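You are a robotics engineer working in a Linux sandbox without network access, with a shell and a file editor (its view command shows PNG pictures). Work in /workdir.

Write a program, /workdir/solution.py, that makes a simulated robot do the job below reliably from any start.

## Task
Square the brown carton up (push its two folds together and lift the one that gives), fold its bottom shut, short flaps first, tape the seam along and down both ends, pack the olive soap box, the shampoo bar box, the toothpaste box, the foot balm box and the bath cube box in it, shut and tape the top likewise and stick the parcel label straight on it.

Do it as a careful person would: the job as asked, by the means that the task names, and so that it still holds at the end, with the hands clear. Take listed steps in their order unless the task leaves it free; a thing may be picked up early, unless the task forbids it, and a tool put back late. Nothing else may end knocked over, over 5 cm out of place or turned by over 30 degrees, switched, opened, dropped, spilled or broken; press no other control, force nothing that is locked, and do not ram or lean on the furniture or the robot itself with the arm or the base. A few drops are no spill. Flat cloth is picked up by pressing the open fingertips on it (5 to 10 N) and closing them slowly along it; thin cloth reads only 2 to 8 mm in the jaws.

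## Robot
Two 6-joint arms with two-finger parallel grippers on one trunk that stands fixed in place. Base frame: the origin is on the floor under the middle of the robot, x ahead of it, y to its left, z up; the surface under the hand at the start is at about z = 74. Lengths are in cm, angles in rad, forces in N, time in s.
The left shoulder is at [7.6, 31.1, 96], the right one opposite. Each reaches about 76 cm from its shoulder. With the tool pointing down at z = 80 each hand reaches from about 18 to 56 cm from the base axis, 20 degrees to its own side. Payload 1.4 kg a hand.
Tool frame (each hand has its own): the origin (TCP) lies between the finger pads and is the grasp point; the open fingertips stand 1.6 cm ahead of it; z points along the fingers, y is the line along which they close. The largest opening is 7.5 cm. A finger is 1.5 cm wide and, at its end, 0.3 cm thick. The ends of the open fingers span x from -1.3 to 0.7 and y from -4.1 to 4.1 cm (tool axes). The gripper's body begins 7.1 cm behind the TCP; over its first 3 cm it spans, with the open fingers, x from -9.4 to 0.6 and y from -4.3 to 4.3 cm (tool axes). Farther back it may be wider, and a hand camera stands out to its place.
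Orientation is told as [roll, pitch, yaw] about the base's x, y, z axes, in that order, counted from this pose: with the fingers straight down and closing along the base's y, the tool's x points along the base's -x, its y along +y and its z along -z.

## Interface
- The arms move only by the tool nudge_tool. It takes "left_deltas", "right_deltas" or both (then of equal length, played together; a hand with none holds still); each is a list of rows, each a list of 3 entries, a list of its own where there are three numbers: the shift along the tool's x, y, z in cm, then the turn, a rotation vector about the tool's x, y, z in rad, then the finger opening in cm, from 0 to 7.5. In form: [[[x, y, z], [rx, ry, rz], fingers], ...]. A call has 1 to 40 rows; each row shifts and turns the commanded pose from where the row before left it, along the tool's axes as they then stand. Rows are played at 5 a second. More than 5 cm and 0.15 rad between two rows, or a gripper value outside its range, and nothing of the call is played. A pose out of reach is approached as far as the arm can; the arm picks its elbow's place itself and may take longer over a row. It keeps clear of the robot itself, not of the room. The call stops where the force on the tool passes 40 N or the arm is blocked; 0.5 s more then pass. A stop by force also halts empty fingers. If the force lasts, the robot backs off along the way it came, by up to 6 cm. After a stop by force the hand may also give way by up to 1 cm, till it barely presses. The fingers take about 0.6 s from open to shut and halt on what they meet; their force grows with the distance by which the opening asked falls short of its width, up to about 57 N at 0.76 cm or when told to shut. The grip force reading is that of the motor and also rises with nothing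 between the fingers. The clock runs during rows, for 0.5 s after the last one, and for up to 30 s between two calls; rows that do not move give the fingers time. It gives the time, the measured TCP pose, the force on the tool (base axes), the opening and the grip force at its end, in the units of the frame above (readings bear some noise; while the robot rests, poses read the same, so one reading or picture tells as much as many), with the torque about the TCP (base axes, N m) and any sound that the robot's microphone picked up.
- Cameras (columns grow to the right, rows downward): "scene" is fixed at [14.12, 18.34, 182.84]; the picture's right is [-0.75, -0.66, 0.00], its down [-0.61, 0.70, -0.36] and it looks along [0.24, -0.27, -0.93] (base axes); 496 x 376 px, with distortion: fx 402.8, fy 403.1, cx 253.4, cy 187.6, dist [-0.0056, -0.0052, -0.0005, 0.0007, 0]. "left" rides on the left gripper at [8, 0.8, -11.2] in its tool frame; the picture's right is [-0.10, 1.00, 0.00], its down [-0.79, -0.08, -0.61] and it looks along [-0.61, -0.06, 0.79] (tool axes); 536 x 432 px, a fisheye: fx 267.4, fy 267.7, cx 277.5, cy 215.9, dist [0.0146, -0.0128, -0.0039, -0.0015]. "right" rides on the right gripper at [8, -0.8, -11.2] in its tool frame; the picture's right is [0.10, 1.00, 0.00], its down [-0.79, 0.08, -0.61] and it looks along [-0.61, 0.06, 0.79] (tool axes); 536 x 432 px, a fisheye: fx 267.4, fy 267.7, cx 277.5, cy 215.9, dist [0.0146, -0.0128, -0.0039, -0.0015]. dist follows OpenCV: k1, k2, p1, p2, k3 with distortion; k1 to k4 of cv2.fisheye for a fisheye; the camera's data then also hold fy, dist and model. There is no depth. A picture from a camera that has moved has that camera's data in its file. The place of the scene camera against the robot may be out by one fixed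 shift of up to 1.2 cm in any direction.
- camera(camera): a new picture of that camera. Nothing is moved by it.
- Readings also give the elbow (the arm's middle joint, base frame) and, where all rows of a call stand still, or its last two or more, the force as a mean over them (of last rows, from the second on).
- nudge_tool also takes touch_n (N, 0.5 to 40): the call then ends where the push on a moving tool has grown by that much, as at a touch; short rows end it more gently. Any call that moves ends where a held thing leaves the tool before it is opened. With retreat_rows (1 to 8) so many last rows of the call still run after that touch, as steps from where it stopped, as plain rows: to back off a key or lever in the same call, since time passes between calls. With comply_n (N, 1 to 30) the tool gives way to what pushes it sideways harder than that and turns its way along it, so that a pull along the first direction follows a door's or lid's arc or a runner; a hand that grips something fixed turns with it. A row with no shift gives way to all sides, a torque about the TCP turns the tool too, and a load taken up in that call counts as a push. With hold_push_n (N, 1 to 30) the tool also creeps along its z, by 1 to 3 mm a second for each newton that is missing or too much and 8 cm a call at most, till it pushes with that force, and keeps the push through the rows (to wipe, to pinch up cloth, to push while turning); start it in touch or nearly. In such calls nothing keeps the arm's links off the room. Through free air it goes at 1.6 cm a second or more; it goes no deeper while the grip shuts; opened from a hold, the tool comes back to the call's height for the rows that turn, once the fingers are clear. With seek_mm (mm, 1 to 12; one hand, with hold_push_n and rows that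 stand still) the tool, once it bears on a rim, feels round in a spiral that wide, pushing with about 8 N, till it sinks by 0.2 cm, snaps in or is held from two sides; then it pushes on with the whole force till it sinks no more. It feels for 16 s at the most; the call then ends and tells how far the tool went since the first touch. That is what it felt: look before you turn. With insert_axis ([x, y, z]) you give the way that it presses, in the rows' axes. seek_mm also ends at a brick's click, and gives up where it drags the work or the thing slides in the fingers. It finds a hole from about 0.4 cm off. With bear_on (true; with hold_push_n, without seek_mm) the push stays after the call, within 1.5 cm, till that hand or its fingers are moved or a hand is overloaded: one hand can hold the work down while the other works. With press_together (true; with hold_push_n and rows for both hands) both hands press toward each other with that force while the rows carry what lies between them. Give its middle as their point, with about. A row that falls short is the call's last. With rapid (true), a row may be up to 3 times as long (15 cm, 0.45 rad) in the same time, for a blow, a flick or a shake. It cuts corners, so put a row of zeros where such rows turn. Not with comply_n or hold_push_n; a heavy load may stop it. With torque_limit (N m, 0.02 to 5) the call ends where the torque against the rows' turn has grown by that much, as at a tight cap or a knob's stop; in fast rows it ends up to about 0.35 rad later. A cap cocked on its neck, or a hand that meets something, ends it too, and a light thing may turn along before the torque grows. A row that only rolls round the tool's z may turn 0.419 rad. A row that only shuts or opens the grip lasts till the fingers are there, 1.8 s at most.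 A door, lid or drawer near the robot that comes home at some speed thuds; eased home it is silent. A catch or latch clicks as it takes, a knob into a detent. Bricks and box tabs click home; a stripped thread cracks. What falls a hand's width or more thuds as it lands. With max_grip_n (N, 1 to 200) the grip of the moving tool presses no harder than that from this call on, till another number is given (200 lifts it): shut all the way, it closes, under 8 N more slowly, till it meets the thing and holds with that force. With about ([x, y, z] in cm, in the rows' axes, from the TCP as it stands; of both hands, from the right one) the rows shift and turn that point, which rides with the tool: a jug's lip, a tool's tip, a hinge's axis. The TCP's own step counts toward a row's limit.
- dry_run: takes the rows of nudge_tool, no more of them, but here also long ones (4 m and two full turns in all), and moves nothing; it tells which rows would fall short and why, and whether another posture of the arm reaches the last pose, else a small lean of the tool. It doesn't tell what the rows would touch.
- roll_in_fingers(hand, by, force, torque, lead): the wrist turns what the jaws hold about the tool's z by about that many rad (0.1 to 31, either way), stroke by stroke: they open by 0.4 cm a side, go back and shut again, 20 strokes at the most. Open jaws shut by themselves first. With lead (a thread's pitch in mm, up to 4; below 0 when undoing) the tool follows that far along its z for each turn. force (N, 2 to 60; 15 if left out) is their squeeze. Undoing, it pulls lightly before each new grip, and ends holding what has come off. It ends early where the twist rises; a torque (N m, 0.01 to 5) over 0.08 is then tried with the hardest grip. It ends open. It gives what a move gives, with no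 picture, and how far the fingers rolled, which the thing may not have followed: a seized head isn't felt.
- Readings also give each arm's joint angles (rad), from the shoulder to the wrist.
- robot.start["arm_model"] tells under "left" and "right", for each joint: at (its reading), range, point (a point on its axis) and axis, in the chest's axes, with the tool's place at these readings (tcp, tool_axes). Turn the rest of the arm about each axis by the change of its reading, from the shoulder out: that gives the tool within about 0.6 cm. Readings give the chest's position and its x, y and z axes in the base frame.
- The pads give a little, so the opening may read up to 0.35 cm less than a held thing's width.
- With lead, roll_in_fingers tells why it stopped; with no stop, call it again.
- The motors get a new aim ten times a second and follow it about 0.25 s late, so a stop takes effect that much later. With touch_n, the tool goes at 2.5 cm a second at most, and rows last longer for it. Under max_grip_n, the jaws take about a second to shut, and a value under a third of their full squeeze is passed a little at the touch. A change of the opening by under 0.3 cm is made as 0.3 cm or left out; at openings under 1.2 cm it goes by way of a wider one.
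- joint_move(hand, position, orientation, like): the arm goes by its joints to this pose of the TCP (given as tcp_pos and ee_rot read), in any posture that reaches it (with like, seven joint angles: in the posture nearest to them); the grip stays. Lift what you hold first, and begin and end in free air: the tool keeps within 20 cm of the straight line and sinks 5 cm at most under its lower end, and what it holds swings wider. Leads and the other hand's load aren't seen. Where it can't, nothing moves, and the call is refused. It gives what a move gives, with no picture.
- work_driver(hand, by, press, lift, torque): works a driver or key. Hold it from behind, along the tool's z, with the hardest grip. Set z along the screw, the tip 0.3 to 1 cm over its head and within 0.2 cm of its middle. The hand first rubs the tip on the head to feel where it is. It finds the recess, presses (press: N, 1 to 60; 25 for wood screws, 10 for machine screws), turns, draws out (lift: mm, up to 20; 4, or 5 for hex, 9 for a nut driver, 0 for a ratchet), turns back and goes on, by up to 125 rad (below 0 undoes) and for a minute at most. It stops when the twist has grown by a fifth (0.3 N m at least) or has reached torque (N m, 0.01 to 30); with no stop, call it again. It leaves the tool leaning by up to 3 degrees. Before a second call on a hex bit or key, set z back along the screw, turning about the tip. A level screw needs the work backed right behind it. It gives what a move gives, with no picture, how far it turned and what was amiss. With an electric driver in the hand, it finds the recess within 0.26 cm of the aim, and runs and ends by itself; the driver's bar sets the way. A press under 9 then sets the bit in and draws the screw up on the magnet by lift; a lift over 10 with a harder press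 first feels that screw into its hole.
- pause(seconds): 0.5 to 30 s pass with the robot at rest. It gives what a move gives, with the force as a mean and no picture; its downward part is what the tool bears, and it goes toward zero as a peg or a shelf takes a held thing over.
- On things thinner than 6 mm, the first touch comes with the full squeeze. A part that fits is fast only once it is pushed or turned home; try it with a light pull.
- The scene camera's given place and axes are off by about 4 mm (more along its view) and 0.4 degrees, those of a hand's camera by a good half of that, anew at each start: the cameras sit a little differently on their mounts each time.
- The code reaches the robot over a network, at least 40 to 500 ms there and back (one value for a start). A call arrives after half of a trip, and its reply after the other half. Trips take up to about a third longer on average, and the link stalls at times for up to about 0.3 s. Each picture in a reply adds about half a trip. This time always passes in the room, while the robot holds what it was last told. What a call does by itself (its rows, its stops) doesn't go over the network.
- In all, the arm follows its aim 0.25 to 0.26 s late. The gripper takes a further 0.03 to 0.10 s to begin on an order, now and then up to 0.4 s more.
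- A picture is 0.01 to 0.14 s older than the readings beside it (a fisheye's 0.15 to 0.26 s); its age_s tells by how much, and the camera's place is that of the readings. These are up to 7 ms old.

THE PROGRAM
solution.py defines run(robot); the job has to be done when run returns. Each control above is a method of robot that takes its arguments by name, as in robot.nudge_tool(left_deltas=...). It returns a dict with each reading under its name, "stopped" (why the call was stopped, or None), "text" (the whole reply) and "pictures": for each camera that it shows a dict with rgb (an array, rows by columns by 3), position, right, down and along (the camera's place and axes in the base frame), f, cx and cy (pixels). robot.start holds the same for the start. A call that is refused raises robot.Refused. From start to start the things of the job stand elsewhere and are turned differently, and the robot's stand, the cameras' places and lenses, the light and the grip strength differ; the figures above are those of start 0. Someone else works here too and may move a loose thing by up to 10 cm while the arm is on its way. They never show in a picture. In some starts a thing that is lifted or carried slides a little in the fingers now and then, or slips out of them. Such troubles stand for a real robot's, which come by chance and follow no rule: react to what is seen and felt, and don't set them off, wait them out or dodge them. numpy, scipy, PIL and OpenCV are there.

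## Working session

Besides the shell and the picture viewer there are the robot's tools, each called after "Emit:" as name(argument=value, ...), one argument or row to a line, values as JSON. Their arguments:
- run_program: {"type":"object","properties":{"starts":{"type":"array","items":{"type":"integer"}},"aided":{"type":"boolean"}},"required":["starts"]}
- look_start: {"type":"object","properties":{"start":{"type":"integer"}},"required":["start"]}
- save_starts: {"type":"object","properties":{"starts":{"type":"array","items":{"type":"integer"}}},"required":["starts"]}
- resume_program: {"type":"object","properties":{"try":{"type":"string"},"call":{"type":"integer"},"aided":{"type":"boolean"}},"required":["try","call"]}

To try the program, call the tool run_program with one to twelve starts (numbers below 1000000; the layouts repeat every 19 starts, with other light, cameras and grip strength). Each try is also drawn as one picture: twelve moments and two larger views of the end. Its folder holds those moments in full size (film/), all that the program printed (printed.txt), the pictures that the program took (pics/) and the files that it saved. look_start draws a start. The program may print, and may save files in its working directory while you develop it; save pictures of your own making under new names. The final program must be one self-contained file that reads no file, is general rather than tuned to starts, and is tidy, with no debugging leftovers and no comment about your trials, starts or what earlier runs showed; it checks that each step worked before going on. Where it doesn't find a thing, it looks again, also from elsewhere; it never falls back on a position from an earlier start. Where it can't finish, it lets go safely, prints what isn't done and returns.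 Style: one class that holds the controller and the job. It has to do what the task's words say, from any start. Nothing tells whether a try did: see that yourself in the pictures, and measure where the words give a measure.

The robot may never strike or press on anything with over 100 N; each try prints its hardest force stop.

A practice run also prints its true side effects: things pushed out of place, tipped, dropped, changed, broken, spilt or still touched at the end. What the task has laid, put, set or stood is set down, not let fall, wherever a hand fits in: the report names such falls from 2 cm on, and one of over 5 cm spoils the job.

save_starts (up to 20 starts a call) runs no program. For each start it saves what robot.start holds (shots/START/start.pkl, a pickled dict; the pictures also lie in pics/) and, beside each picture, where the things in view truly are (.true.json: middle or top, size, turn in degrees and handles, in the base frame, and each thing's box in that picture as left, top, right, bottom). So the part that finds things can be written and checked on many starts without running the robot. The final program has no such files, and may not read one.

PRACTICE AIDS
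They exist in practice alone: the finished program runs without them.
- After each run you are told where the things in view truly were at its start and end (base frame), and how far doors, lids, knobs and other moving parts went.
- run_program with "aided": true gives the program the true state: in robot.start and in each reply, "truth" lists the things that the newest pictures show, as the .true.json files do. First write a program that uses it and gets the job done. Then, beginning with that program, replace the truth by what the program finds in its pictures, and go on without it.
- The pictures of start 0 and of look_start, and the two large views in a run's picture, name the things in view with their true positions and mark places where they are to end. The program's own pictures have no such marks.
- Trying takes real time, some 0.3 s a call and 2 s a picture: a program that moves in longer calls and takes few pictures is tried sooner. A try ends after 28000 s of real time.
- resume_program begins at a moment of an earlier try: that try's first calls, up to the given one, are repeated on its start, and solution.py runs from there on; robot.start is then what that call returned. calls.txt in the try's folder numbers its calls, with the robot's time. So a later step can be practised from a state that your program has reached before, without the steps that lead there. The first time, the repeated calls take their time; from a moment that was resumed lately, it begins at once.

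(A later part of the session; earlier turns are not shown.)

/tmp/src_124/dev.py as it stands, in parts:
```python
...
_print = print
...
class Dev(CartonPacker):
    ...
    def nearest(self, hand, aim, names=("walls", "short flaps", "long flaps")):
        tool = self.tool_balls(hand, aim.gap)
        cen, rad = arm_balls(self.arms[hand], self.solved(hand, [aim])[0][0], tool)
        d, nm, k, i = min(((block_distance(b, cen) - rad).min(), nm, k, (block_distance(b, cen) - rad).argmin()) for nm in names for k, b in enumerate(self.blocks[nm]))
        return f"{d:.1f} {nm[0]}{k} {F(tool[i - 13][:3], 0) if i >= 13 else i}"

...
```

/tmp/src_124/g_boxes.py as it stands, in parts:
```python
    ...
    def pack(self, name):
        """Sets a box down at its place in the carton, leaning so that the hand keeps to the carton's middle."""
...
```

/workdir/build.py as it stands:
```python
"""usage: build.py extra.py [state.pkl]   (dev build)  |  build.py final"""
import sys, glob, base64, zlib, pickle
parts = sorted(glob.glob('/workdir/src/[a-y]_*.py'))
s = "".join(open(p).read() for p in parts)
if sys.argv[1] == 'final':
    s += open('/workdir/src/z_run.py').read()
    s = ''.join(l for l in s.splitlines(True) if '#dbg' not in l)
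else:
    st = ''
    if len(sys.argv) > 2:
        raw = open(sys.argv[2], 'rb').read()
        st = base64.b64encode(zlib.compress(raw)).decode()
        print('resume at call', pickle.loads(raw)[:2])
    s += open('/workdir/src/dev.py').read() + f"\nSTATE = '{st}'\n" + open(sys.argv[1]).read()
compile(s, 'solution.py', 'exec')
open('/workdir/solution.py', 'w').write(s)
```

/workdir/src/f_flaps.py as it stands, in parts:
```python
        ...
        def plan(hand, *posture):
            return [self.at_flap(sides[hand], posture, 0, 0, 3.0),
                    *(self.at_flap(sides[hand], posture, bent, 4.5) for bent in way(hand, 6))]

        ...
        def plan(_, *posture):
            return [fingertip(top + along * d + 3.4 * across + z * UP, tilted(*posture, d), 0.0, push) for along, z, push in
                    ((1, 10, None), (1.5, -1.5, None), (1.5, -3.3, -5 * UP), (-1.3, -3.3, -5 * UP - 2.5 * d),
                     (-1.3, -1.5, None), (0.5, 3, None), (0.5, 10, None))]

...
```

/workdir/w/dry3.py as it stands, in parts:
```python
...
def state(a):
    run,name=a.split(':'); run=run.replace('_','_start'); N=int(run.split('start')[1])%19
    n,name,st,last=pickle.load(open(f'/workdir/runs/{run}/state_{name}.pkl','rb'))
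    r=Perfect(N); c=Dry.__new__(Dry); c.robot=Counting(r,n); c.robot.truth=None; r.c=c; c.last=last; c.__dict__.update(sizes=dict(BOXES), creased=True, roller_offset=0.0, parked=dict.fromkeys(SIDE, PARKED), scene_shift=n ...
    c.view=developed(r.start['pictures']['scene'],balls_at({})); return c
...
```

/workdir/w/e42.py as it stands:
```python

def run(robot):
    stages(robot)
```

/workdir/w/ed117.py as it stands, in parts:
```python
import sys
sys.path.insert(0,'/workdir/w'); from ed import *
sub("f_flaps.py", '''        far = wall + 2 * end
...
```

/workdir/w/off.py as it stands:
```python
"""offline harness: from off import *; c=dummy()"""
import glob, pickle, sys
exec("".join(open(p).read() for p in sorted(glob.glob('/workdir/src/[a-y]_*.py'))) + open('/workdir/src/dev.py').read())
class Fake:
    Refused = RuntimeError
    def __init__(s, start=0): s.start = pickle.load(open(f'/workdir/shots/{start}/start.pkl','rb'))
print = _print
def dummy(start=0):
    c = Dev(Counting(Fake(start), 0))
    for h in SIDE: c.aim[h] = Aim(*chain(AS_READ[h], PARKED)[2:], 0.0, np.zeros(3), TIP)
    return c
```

```bash
cd /workdir && grep -n -E "^(PLACES|BOXES|REACHES|LONG|HINGE|CARD)" -A3 src/a_head.py | cut -c1-200 | head -40; grep -n "    def " src/g_boxes.py; sed -n '/    def pack(/,/^$/p' src/g_boxes.py | head -5; awk '/    def (pack|shows_inside|grip_box|take_box|pick|lower_box|set_box|put_down|set_down)\(/{p=1;print;next} /^    def /{p=0} p' src/g_boxes.py
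```

```text
51:LONG, WIDE, FLAP, CARD = 11.5, 8.0, 8.0, 0.35  # the carton's half length and half width inside, a flap, the card
52:HINGE = (4.7, 5.1)  # the creases of the short and the long flaps, from the middle of the walls
53-CARTON = ("carton", "walls", "short flaps", "long flaps")
54:BOXES = {"olive soap box": (8.2, 5.4, 3.0), "shampoo bar box": (5.8, 5.6, 3.0), "toothpaste box": (12.5, 3.6, 3.0),
55-         "foot balm box": (5.2, 5.0, 3.6), "bath cube box": (8.5, 4.6, 3.2)}
56-# Where the boxes go, in this order: how far toward the carton's left end, on which side of its middle, the inner
57-# edge's distance from that, how far the box leans when it is let go, and on how high a box it lies.
58:PLACES = {"shampoo bar box": (-7.3, 1, 1.0, 24, 0), "foot balm box": (-7.5, -1, 0.7, 14, 0),
59-          "olive soap box": (0.7, 1, 1.1, 22, 0), "bath cube box": (0.6, -1, 0.7, 12, 0),
60-          "toothpaste box": (-3.7, 1, 1.6, 12, 3.0)}
61-# How far from the left shoulder each box may lie for the grip with which it is packed.
62:REACHES = {"bath cube box": 56, "olive soap box": 58, "toothpaste box": 66, "foot balm box": 68, "shampoo bar box": 68}
63-GUN_GRIP = np.array([-5.6, -1.66, -0.3])  # in the gun's axes: x to its nose, y to its roll, z off its side plate
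64-GUN_RESTS = {0: (0, 0.0), 90: (6, -0.7), 180: (0, 0.0), -90: (20, 1.0)}  # rolled so far: its nose's pitch, its grip's rise
65-GUN_ROLLER = np.array([14.15, -4.8, 0.0])
5:    def box_grip(box, quarter, pitch, offset):
12:    def before(aim, share):
17:    def as_load(box, aim):
23:    def box_grips(self, name, hand, loosely=False):
27:        def plan(_, *grip):
36:    def pick(self, hand, name, grip):
56:    def let_go(self, hand, name, box, gap):
61:    def pack(self, name):
68:        def setting(grip, tilt, up, share=1.0, back=0.0):
78:        def plan(_, grip, tilt, back):
104:    def shows_inside(self, name):
115:    def lying(name, spot, turn):
119:    def places_for(self, hand, name, within, gone):
127:        def cost(k, turn):
139:    def free_places(self, hand, name, within=68):
164:    def room_at(box):
170:    def put_aside(self, hand, name, places):
174:        def setting(grip, spot, turn, half):
178:        def plan(_, grip, place, half):
    def pack(self, name):
        """Sets a box down at its place in the carton, leaning so that the hand keeps to the carton's middle."""
        hand, box = "left", self.blocks[name][0]
        along, side, inner, roll, height = PLACES[name]
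        _, d, across = self.seam()
    def pick(self, hand, name, grip):
        """Takes a box and lifts it."""
        aim = self.box_grip(self.blocks[name][0], *grip)[0]
        self.travel(**{hand: self.before(aim, 1.0)}, rest=2)
        self.confirm(name, hand)
        if self.sizes[name] != BOXES[name]:
            raise Trouble(f"the {name} stands on edge")
        box = self.blocks[name][0]
        aim, width = self.box_grip(box, *grip)
        self.move(**{hand: [self.before(aim, 0.6), aim]}, step=2.0)
        self.come_down(hand)
        self.fingers(hand, 0.0, rest=5, max_grip_n=14)
        self.dbg("picked " + name, hand)  #dbg
        if not -0.8 < self.opening(hand) - width < 0.6:
            raise Trouble(f"the {name} is not in the fingers")
        self.held[hand], self.carrying[hand] = self.as_load(box, aim), (name, grip)
        del self.blocks[name]
        out = max(17.5 - corners([box])[:, 0].min(), 0) * AHEAD
        self.move(**{hand: [self.shifted(hand, out + z * UP) for z in (0.7, 6)]}, step=2.0)

    def pack(self, name):
        """Sets a box down at its place in the carton, leaning so that the hand keeps to the carton's middle."""
        hand, box = "left", self.blocks[name][0]
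        along, side, inner, roll, height = PLACES[name]
        _, d, across = self.seam()
        floor = np.array([*self.carton.centre[:2], TABLE + 2 * CARD + height])

        def setting(grip, tilt, up, share=1.0, back=0.0):
            aim, width = self.box_grip(box, *grip)
            lying = turned(UP, bearing(d) - bearing(box.R[:, 0]) - 90 * grip[0])
            turn = turned(d, -side * roll * share) @ turned(across, tilt) @ lying
            low = ((corners([box]) - box.centre) @ turn[2]).min()
            aside = side * (inner + width / 2) * across
            centre = floor + (along - back) * d + share * aside * np.cos(np.radians(1.6 * roll)) + (up - low) * UP
            flat = Block(floor + along * d + aside + box.half[2] * UP, lying @ box.R, box.half)
            return Aim(centre + turn @ (aim.p - box.centre), turn @ aim.R, width + 1.1), flat

        def plan(_, grip, tilt, back):
            return [setting(grip, tilt, *step)[0] for step in
                    ((0.1,), (2, 1, back), (4.5, 1, back), (7.5, 0.75, back), (10.5, 0.5, back), (19.3 - height, 0.3, back))]

        grips = [(-score, option) for score, option, _ in self.box_grips(name, hand) if min(along, option[2]) < 0]
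        options = choices(grips, graded((-8, -4, 0, 4, 8, 12), 0, 40), graded((0, -0.8), 0, 10))
        option = self.choose([hand], plan, options, "pack the " + name, ignore=("carton", *BOXES), need=-0.5, enough=3)[1]
        aims = plan(hand, *option)
        print("      clear", [self.nearest(hand, a) for a in aims], "tcp", F([(aims[0].p - floor) @ v for v in (d, across, UP)]))  #dbg
        self.pick(hand, name, option[0])
        carried = [aim._replace(gap=0.0) for aim in aims]
        self.approach(left=carried[-1])
        for k in (4, 3, 2, 1, 0):
            self.move(left=carried[k], step=2.0)
            high = self.pose(hand)[0][2] - aims[k].p[2]
            if high > 1.6:
                break
        self.dbg("set " + name, hand)  #dbg
        if high > 1.6 and self.pose(hand)[0][2] - aims[0].p[2] > 2.4 + 0.3 * self.tries:
            self.move(left=carried[min(k + 2, 5):], step=2.0)
            raise Trouble(f"the {name} does not go down into the carton")
        if high > 1.0:
            self.move(left=self.shifted(hand, (high - 0.5) * UP))
        self.let_go(hand, name, setting(*option[:2], 0)[1], aims[0].gap)
        self.move(left=[self.shifted(hand, 2.5 * UP), *aims[3:]])

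    def shows_inside(self, name):
        """The places in the open carton, along and across it and 0.5 cm apart, at which a box's colour shows from above."""
        view = self.see_carton()
        top, d, across = self.seam()
        if any(self.look_at("left", top - 7 * UP, far, slant=13) for far in (38, 42)):
            view = self.look("left")
        colour = likeness(view, name) if name in TINTS else (np.abs(view.tint).max(-1) < 0.16) & (view.light > -0.9)
        places = np.mgrid[-10.5:10.6:0.5, -7:7.1:0.5].reshape(2, -1).T
        return places[sampled(np.float32(colour), project(view, top - 7 * UP + places @ [d, across])) > 0.75]

    @staticmethod
```

```bash
cd /workdir && sed -n 1,35p src/g_boxes.py; for s in 423 432 434 435 436 437 438 439 440 441 442 443; do sed -n '/^== p4/,/^== p5/p' runs/124_start$s/log.txt | grep -E "choose pack|clear \[" | cut -c1-260 | tail -2; done; cat w/s58.py | head -20; cat w/dry3.py | head -60
```

```text
    # ---------------------------------------------------------------- the boxes

    @staticmethod
    def box_grip(box, quarter, pitch, offset):
        """The tool's pose at a box, and the box's width between the fingers."""
        x = turned(UP, 90 * quarter) @ box.R[:, 0]
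        spot = box.centre + offset * x + (box.half[2] - 0.3) * UP
        return Aim(spot, leaning(x, pitch, x), 7.5), 2 * box.half[1 - quarter % 2]

    @staticmethod
    def before(aim, share):
        """An aim on the way to a grip, from which the hand's camera sees the box."""
        return aim._replace(p=aim.p + share * (2.5 * UP - 5.5 * aim.R[:, 2]))

    @staticmethod
    def as_load(box, aim):
        r = box.half.min()
        spread = [np.linspace(r - half, half - r, int(half / r + 0.99)) for half in box.half]
        centres = (box.centre + np.array(list(itertools.product(*spread))) @ box.R.T - aim.p) @ aim.R
        return Load(np.column_stack([centres, np.full(len(centres), r + 0.2)]), (box.centre - aim.p) @ aim.R, 0.7)

    def box_grips(self, name, hand, loosely=False):
        """The ways in which a hand can take a box, the best first; loosely, also near its ends."""
        box = self.blocks[name][0]

        def plan(_, *grip):
            aim = self.box_grip(box, *grip)[0]
            return [self.before(aim, 1.0), self.before(aim, 0.5), aim, aim._replace(p=aim.p + 6 * UP)]

        spares = [min(box.half[0] - 1.6, 2.6)] + [min(box.half[0] - 1.1, 4.0)] * loosely
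        options = choices(graded((0, 1, 2, 3) if box.half[0] < 3 else (0, 2)), graded(range(-55, 41, 5), -20, 200),
                          graded([0, *spares, *np.negative(spares)], 0, 10))
        return self.ranked(hand, plan, options, (name,), need=0.2, enough=1.0, count=len(options))

   choose pack the toothpaste box [(-1.03, 'left', ((2, -20, 0), 0, 0))]
      clear ['0.9 l0 (-1 4 -6)', '0.9 l0 (-1 4 -6)', '0.9 l0 (-1 4 -6)', '1.8 l0 (-1 4 -4)', '3.2 l0 (-0 3 -2)', '5.3 l0 (0 3 1)'] tcp (-3.7 3.0 3.1)
   choose pack the toothpaste box [(-1.53, 'left', ((2, -20, 0), 0, 0))]
      clear ['0.9 l0 (-1 4 -6)', '0.9 l0 (-1 4 -6)', '0.9 l0 (-1 4 -6)', '1.8 l0 (-1 4 -4)', '3.2 l0 (-0 3 -2)', '5.3 l0 (0 3 1)'] tcp (-3.7 3.0 3.1)
   choose pack the toothpaste box [(-1.17, 'left', ((2, -25, 0), 4, 0))]
      clear ['0.9 s1 (9 0 -12)', '0.9 s1 (9 0 -12)', '0.9 l0 (-1 4 -6)', '1.9 l0 (-1 4 -4)', '3.3 l0 (0 3 -1)', '5.6 l0 (0 3 1)'] tcp (-3.8 3.0 3.5)
   choose pack the toothpaste box [(-1.37, 'left', ((2, -25, 0), 0, 0))]
      clear ['0.3 s1 (9 0 -12)', '0.3 s1 (9 0 -12)', '0.3 s1 (9 0 -12)', '1.8 s1 (9 0 -12)', '3.1 l0 (-0 3 -2)', '5.3 l0 (0 3 1)'] tcp (-3.7 3.0 3.1)
   choose pack the toothpaste box [(-1.37, 'left', ((2, -25, 0), 0, 0))]
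      clear ['0.3 s1 (9 0 -12)', '0.3 s1 (9 0 -12)', '0.3 s1 (9 0 -12)', '1.8 s1 (9 0 -12)', '3.1 l0 (-0 3 -2)', '5.3 l0 (0 3 1)'] tcp (-3.7 3.0 3.1)
   choose pack the toothpaste box [(-1.52, 'left', ((2, -45, -2.6), 0, 0))]
      clear ['0.7 l0 (-1 4 -6)', '0.7 l0 (-1 4 -6)', '0.7 l0 (-1 4 -6)', '1.3 l0 (-1 4 -6)', '1.5 s1 (9 0 -12)', '5.4 l0 (0 3 1)'] tcp (-6.3 3.0 3.1)
   choose pack the toothpaste box [(-1.03, 'left', ((0, -20, 0), 0, 0))]
      clear ['0.9 l0 (-1 4 -6)', '0.9 l0 (-1 4 -6)', '0.9 l0 (-1 4 -6)', '1.8 l0 (-1 4 -4)', '3.2 l0 (-0 3 -2)', '5.3 l0 (0 3 1)'] tcp (-3.7 3.0 3.1)
   choose pack the toothpaste box [(-1.19, 'left', ((2, -20, 0), 0, 0))]
      clear ['0.9 l0 (-1 4 -6)', '0.9 l0 (-1 4 -6)', '0.9 l0 (-1 4 -6)', '1.8 l0 (-1 4 -4)', '3.2 l0 (-0 3 -2)', '5.3 l0 (0 3 1)'] tcp (-3.7 3.0 3.1)
   choose pack the toothpaste box [(-1.03, 'left', ((2, -20, 0), 0, 0))]
      clear ['0.9 l0 (-1 4 -6)', '0.9 l0 (-1 4 -6)', '0.9 l0 (-1 4 -6)', '1.8 l0 (-1 4 -4)', '3.2 l0 (-0 3 -2)', '5.3 l0 (0 3 1)'] tcp (-3.7 3.0 3.1)
   choose pack the toothpaste box [(-1.23, 'left', ((0, -20, 0), 0, 0))]
      clear ['0.9 l0 (-1 4 -6)', '0.9 l0 (-1 4 -6)', '0.9 l0 (-1 4 -6)', '1.8 l0 (-1 4 -4)', '3.2 l0 (-0 3 -2)', '5.3 l0 (0 3 1)'] tcp (-3.7 3.0 3.1)
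   choose pack the toothpaste box [(-1.06, 'left', ((2, -20, 0), 0, 0))]
      clear ['0.9 l0 (-1 4 -6)', '0.9 l0 (-1 4 -6)', '0.9 l0 (-1 4 -6)', '1.8 l0 (-1 4 -4)', '3.2 l0 (-0 3 -2)', '5.3 l0 (0 3 1)'] tcp (-3.7 3.0 3.1)
   choose pack the toothpaste box [(-1.41, 'left', ((2, -35, -2.6), 0, 0))]
      clear ['0.8 l0 (-1 4 -6)', '0.8 l0 (-1 4 -6)', '0.8 l0 (-1 4 -6)', '1.6 l0 (-1 4 -6)', '3.1 l0 (-0 3 -2)', '5.4 s0 (-1 -3 1)'] tcp (-6.3 3.0 3.1)
from off import *
from off import _print
data=pickle.load(open('/tmp/contents.pkl','rb'))
full={n.split()[0]:n for n in BOXES}
def area(g,name,thr):
    v=View(np.float32(g[...,:2]),g[...,2]/.4,None,None,None,None)
    if name=="toothpaste box": return ((np.abs(v.tint).max(-1)<thr*0.4)&(v.light>-0.9)).sum()/4
    return (likeness(v,name)>thr).sum()/4
for thr in (0.4,0.6,0.8):
    res={}
    for i,(run,name,ch,a,b) in enumerate(data):
        real=(ndimage.gaussian_filter(np.minimum(np.linalg.norm(a-b,axis=-1),0.4),2)>0.2).sum()>40
        s=ndimage.shift(a,(2,3,0),order=0,mode="nearest")
        if real: res.setdefault(name,[]).append((area(a,full[name],thr),area(b,full[name],thr)-area(a,full[name],thr),area(s,full[name],thr)-area(a,full[name],thr)))
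    _print(thr)
    for k,v in res.items():
        v=np.array(v); _print('  ',k,len(v),'min',v.min(0),'med',np.median(v,0),'max',v.max(0))
"""dry3.py 077_223:p2,077_226:p2 'stage;stage' [-v] : plans from a real state"""
from dry2 import *
from off import _print
def state(a):
    run,name=a.split(':'); run=run.replace('_','_start'); N=int(run.split('start')[1])%19
    n,name,st,last=pickle.load(open(f'/workdir/runs/{run}/state_{name}.pkl','rb'))
    r=Perfect(N); c=Dry.__new__(Dry); c.robot=Counting(r,n); c.robot.truth=None; r.c=c; c.last=last; c.__dict__.update(sizes=dict(BOXES), creased=True, roller_offset=0.0, parked=dict.fromkeys(SIDE, PARKED), scene_shift=np.zeros(3), body_margin=0.0); c.__dict__.update(revive(st)); c.blocks.pop("robot",None); c.sizes["gun"]=c.sizes.get("gun") or 0; c.acts=[]
    c.view=developed(r.start['pictures']['scene'],balls_at({})); return c
if __name__=="__main__":
  for a in sys.argv[1].split(','):
    t0=time.time(); c=state(a)
    try:
        for st in sys.argv[2].split(";"): eval("c."+st)
        res="ok"
    except Trouble as e: res="TROUBLE "+st+" "+str(e)+" | "+" < ".join(f.name for f in traceback.extract_tb(e.__traceback__)[::-1][:4])
    _print(a,res,*c.acts,f"cpu={time.time()-t0:.0f}",flush=True)
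```

```bash
cd /workdir && cat > w/s62.py <<'EOF'
from dry3 import *
from off import _print
import sys
class Stop(Exception): pass
along=float(sys.argv[1])
for s in sys.argv[2].split(','):
    c=state(f"124_{s}:p4")
    G=type(c).pack.__globals__
    G['PLACES']["toothpaste box"]=(along,1,1.6,12,3.0)
    ch=c.choose
    def choose(hands,plan,options,what,**k):
        r=ch(hands,plan,options,what,**k)
        if what.startswith("pack"):
            aims=plan("left",*r[1]); _print(s,along,r[1],[c.nearest("left",a).split(' (')[0] for a in aims],flush=True); raise Stop
        return r
    c.choose=choose
    try: c.pack("toothpaste box")
    except Stop: pass
    except Trouble as e: _print(s,along,"TROUBLE",e)
EOF
(w/py s62.py -2.5 423,432,434,435,436,437 > /tmp/o1 2>&1 &) ; w/py s62.py -2.5 438,439,440,441,442,443 > /tmp/o2 2>&1; sleep 8; cat /tmp/o1 /tmp/o2 | cut -c1-200
```

```text
423 -2.5 ((2, -30, np.float64(-2.6)), 0, 0) ['0.9 l0', '0.9 l0', '0.9 l0', '1.6 s1', '3.1 l0', '5.3 l0']
432 -2.5 ((2, -25, np.float64(-2.6)), 0, 0) ['0.8 s0', '0.8 s0', '0.9 s0', '1.8 l0', '3.1 l0', '5.3 l0']
434 -2.5 ((2, -30, np.float64(-2.6)), 0, 0) ['0.9 l0', '0.9 l0', '0.9 l0', '1.6 s1', '3.1 l0', '5.3 l0']
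435 -2.5 ((2, -30, np.float64(-2.6)), 0, 0) ['0.9 l0', '0.9 l0', '0.9 l0', '1.6 s1', '3.1 l0', '5.3 l0']
436 -2.5 ((2, -30, np.float64(-2.6)), 0, 0) ['0.9 l0', '0.9 l0', '0.9 l0', '1.6 s1', '3.1 l0', '5.3 l0']
437 -2.5 ((2, -45, np.float64(-2.6)), 8, 0) ['0.7 s1', '0.7 s1', '0.7 s1', '0.8 s1', '2.5 s1', '5.7 l0']
438 -2.5 ((0, -25, np.float64(-2.6)), 0, 0) ['0.8 s0', '0.8 s0', '0.9 s0', '1.8 l0', '3.1 l0', '5.3 l0']
439 -2.5 ((2, -30, np.float64(-2.6)), 0, 0) ['0.9 l0', '0.9 l0', '0.9 l0', '1.6 s1', '3.1 l0', '5.3 l0']
440 -2.5 ((2, -15, 0), 0, 0) ['0.5 s1', '0.5 s1', '0.9 l0', '1.8 l0', '3.2 l0', '5.3 l0']
441 -2.5 ((0, -30, np.float64(-2.6)), 0, 0) ['0.9 l0', '0.9 l0', '0.9 l0', '1.6 s1', '3.1 l0', '5.3 l0']
442 -2.5 ((2, -25, np.float64(-2.6)), 0, 0) ['0.8 s0', '0.8 s0', '0.9 s0', '1.8 l0', '3.1 l0', '5.3 l0']
443 -2.5 ((2, -35, np.float64(-2.6)), 0, 0) ['0.7 s1', '0.7 s1', '0.7 s1', '0.8 s1', '2.5 s1', '5.4 l0']
```

```bash
cd /workdir && cat > w/ed118.py <<'EOF'
import sys
sys.path.insert(0,'/workdir/w'); from ed import *
sub("g_boxes.py", '''        spares = [min(box.half[0] - 1.6, 2.6)] + [min(box.half[0] - 1.1, 4.0)] * loosely
''', '''        spares = [min(box.half[0] - 1.6, 2.6)] + [1.3] * int(box.half[0] > 5) + [min(box.half[0] - 1.1, 4.0)] * loosely
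''')
sub("a_head.py", '''"toothpaste box": (-3.7, 1, 1.6, 12, 3.0)''', '''"toothpaste box": (-2.6, 1, 1.6, 12, 3.0)''')
EOF
python3 w/ed118.py && python3 build.py w/e42.py && (w/py s62.py -2.6 423,432,434,435,436,437 > /tmp/o1 2>&1 &) ; sleep 3; w/py s62.py -2.6 438,439,440,441,442,443 > /tmp/o2 2>&1; sleep 8; cat /tmp/o1 /tmp/o2 | cut -c1-200; cat w/off.py | head -20; grep -n "box_grips" src/*.py
```

```text
423 -2.6 ((2, -20, np.float64(-1.3)), 0, 0) ['0.9 l0', '0.9 l0', '0.9 l0', '1.8 l0', '3.2 l0', '5.3 l0']
432 -2.6 ((2, -25, np.float64(-2.6)), 0, 0) ['0.7 s0', '0.7 s0', '0.8 s0', '1.8 l0', '3.1 l0', '5.3 l0']
434 -2.6 ((2, -30, np.float64(-2.6)), 0, 0) ['0.9 l0', '0.9 l0', '0.9 l0', '1.7 s1', '3.1 l0', '5.3 l0']
435 -2.6 ((2, -30, np.float64(-2.6)), 0, 0) ['0.9 l0', '0.9 l0', '0.9 l0', '1.7 s1', '3.1 l0', '5.3 l0']
436 -2.6 ((2, -30, np.float64(-2.6)), 0, 0) ['0.9 l0', '0.9 l0', '0.9 l0', '1.7 s1', '3.1 l0', '5.3 l0']
437 -2.6 ((2, -45, np.float64(-2.6)), 8, 0) ['0.7 l0', '0.7 l0', '0.7 l0', '0.9 s1', '2.6 s1', '5.7 l0']
438 -2.6 ((0, -20, np.float64(-1.3)), 0, 0) ['0.9 l0', '0.9 l0', '0.9 l0', '1.8 l0', '3.2 l0', '5.3 l0']
439 -2.6 ((2, -30, np.float64(-2.6)), 0, 0) ['0.9 l0', '0.9 l0', '0.9 l0', '1.7 s1', '3.1 l0', '5.3 l0']
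440 -2.6 ((2, -20, np.float64(-1.3)), 0, 0) ['0.9 l0', '0.9 l0', '0.9 l0', '1.8 l0', '3.2 l0', '5.3 l0']
441 -2.6 ((0, -30, np.float64(-2.6)), 0, 0) ['0.9 l0', '0.9 l0', '0.9 l0', '1.7 s1', '3.1 l0', '5.3 l0']
442 -2.6 ((2, -20, np.float64(-1.3)), 0, 0) ['0.9 l0', '0.9 l0', '0.9 l0', '1.8 l0', '3.2 l0', '5.3 l0']
443 -2.6 ((2, -35, np.float64(-2.6)), 0, 0) ['0.8 s1', '0.8 s1', '0.8 s1', '0.9 s1', '2.6 s1', '5.4 l0']
"""offline harness: from off import *; c=dummy()"""
import glob, pickle, sys
exec("".join(open(p).read() for p in sorted(glob.glob('/workdir/src/[a-y]_*.py'))) + open('/workdir/src/dev.py').read())
class Fake:
    Refused = RuntimeError
    def __init__(s, start=0): s.start = pickle.load(open(f'/workdir/shots/{start}/start.pkl','rb'))
print = _print
def dummy(start=0):
    c = Dev(Counting(Fake(start), 0))
    for h in SIDE: c.aim[h] = Aim(*chain(AS_READ[h], PARKED)[2:], 0.0, np.zeros(3), TIP)
    return c
src/g_boxes.py:23:    def box_grips(self, name, hand, loosely=False):
src/g_boxes.py:82:        grips = [(-score, option) for score, option, _ in self.box_grips(name, hand) if min(along, option[2]) < 0]
src/g_boxes.py:185:            grips = [(-score, option) for score, option, _ in self.box_grips(name, hand, loosely=True)]
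src/h_clear.py:31:            grips = self.box_grips(name, hand, loosely=True) if cramped < 1.7 else []
src/h_clear.py:137:            if far < 52 and self.box_grips(name, "left"):
src/h_clear.py:170:                    self.fetch(name, 68 if must or not self.box_grips(name, "left", loosely=True) else 56)
src/h_clear.py:189:            grips = gap < 18 and any(self.box_grips(name, hand, loosely=True) for hand in SIDE)
```

```bash
cd /workdir && python3 build.py w/e42.py && cp -r src /tmp/src_128
```

```text
(no output)
```

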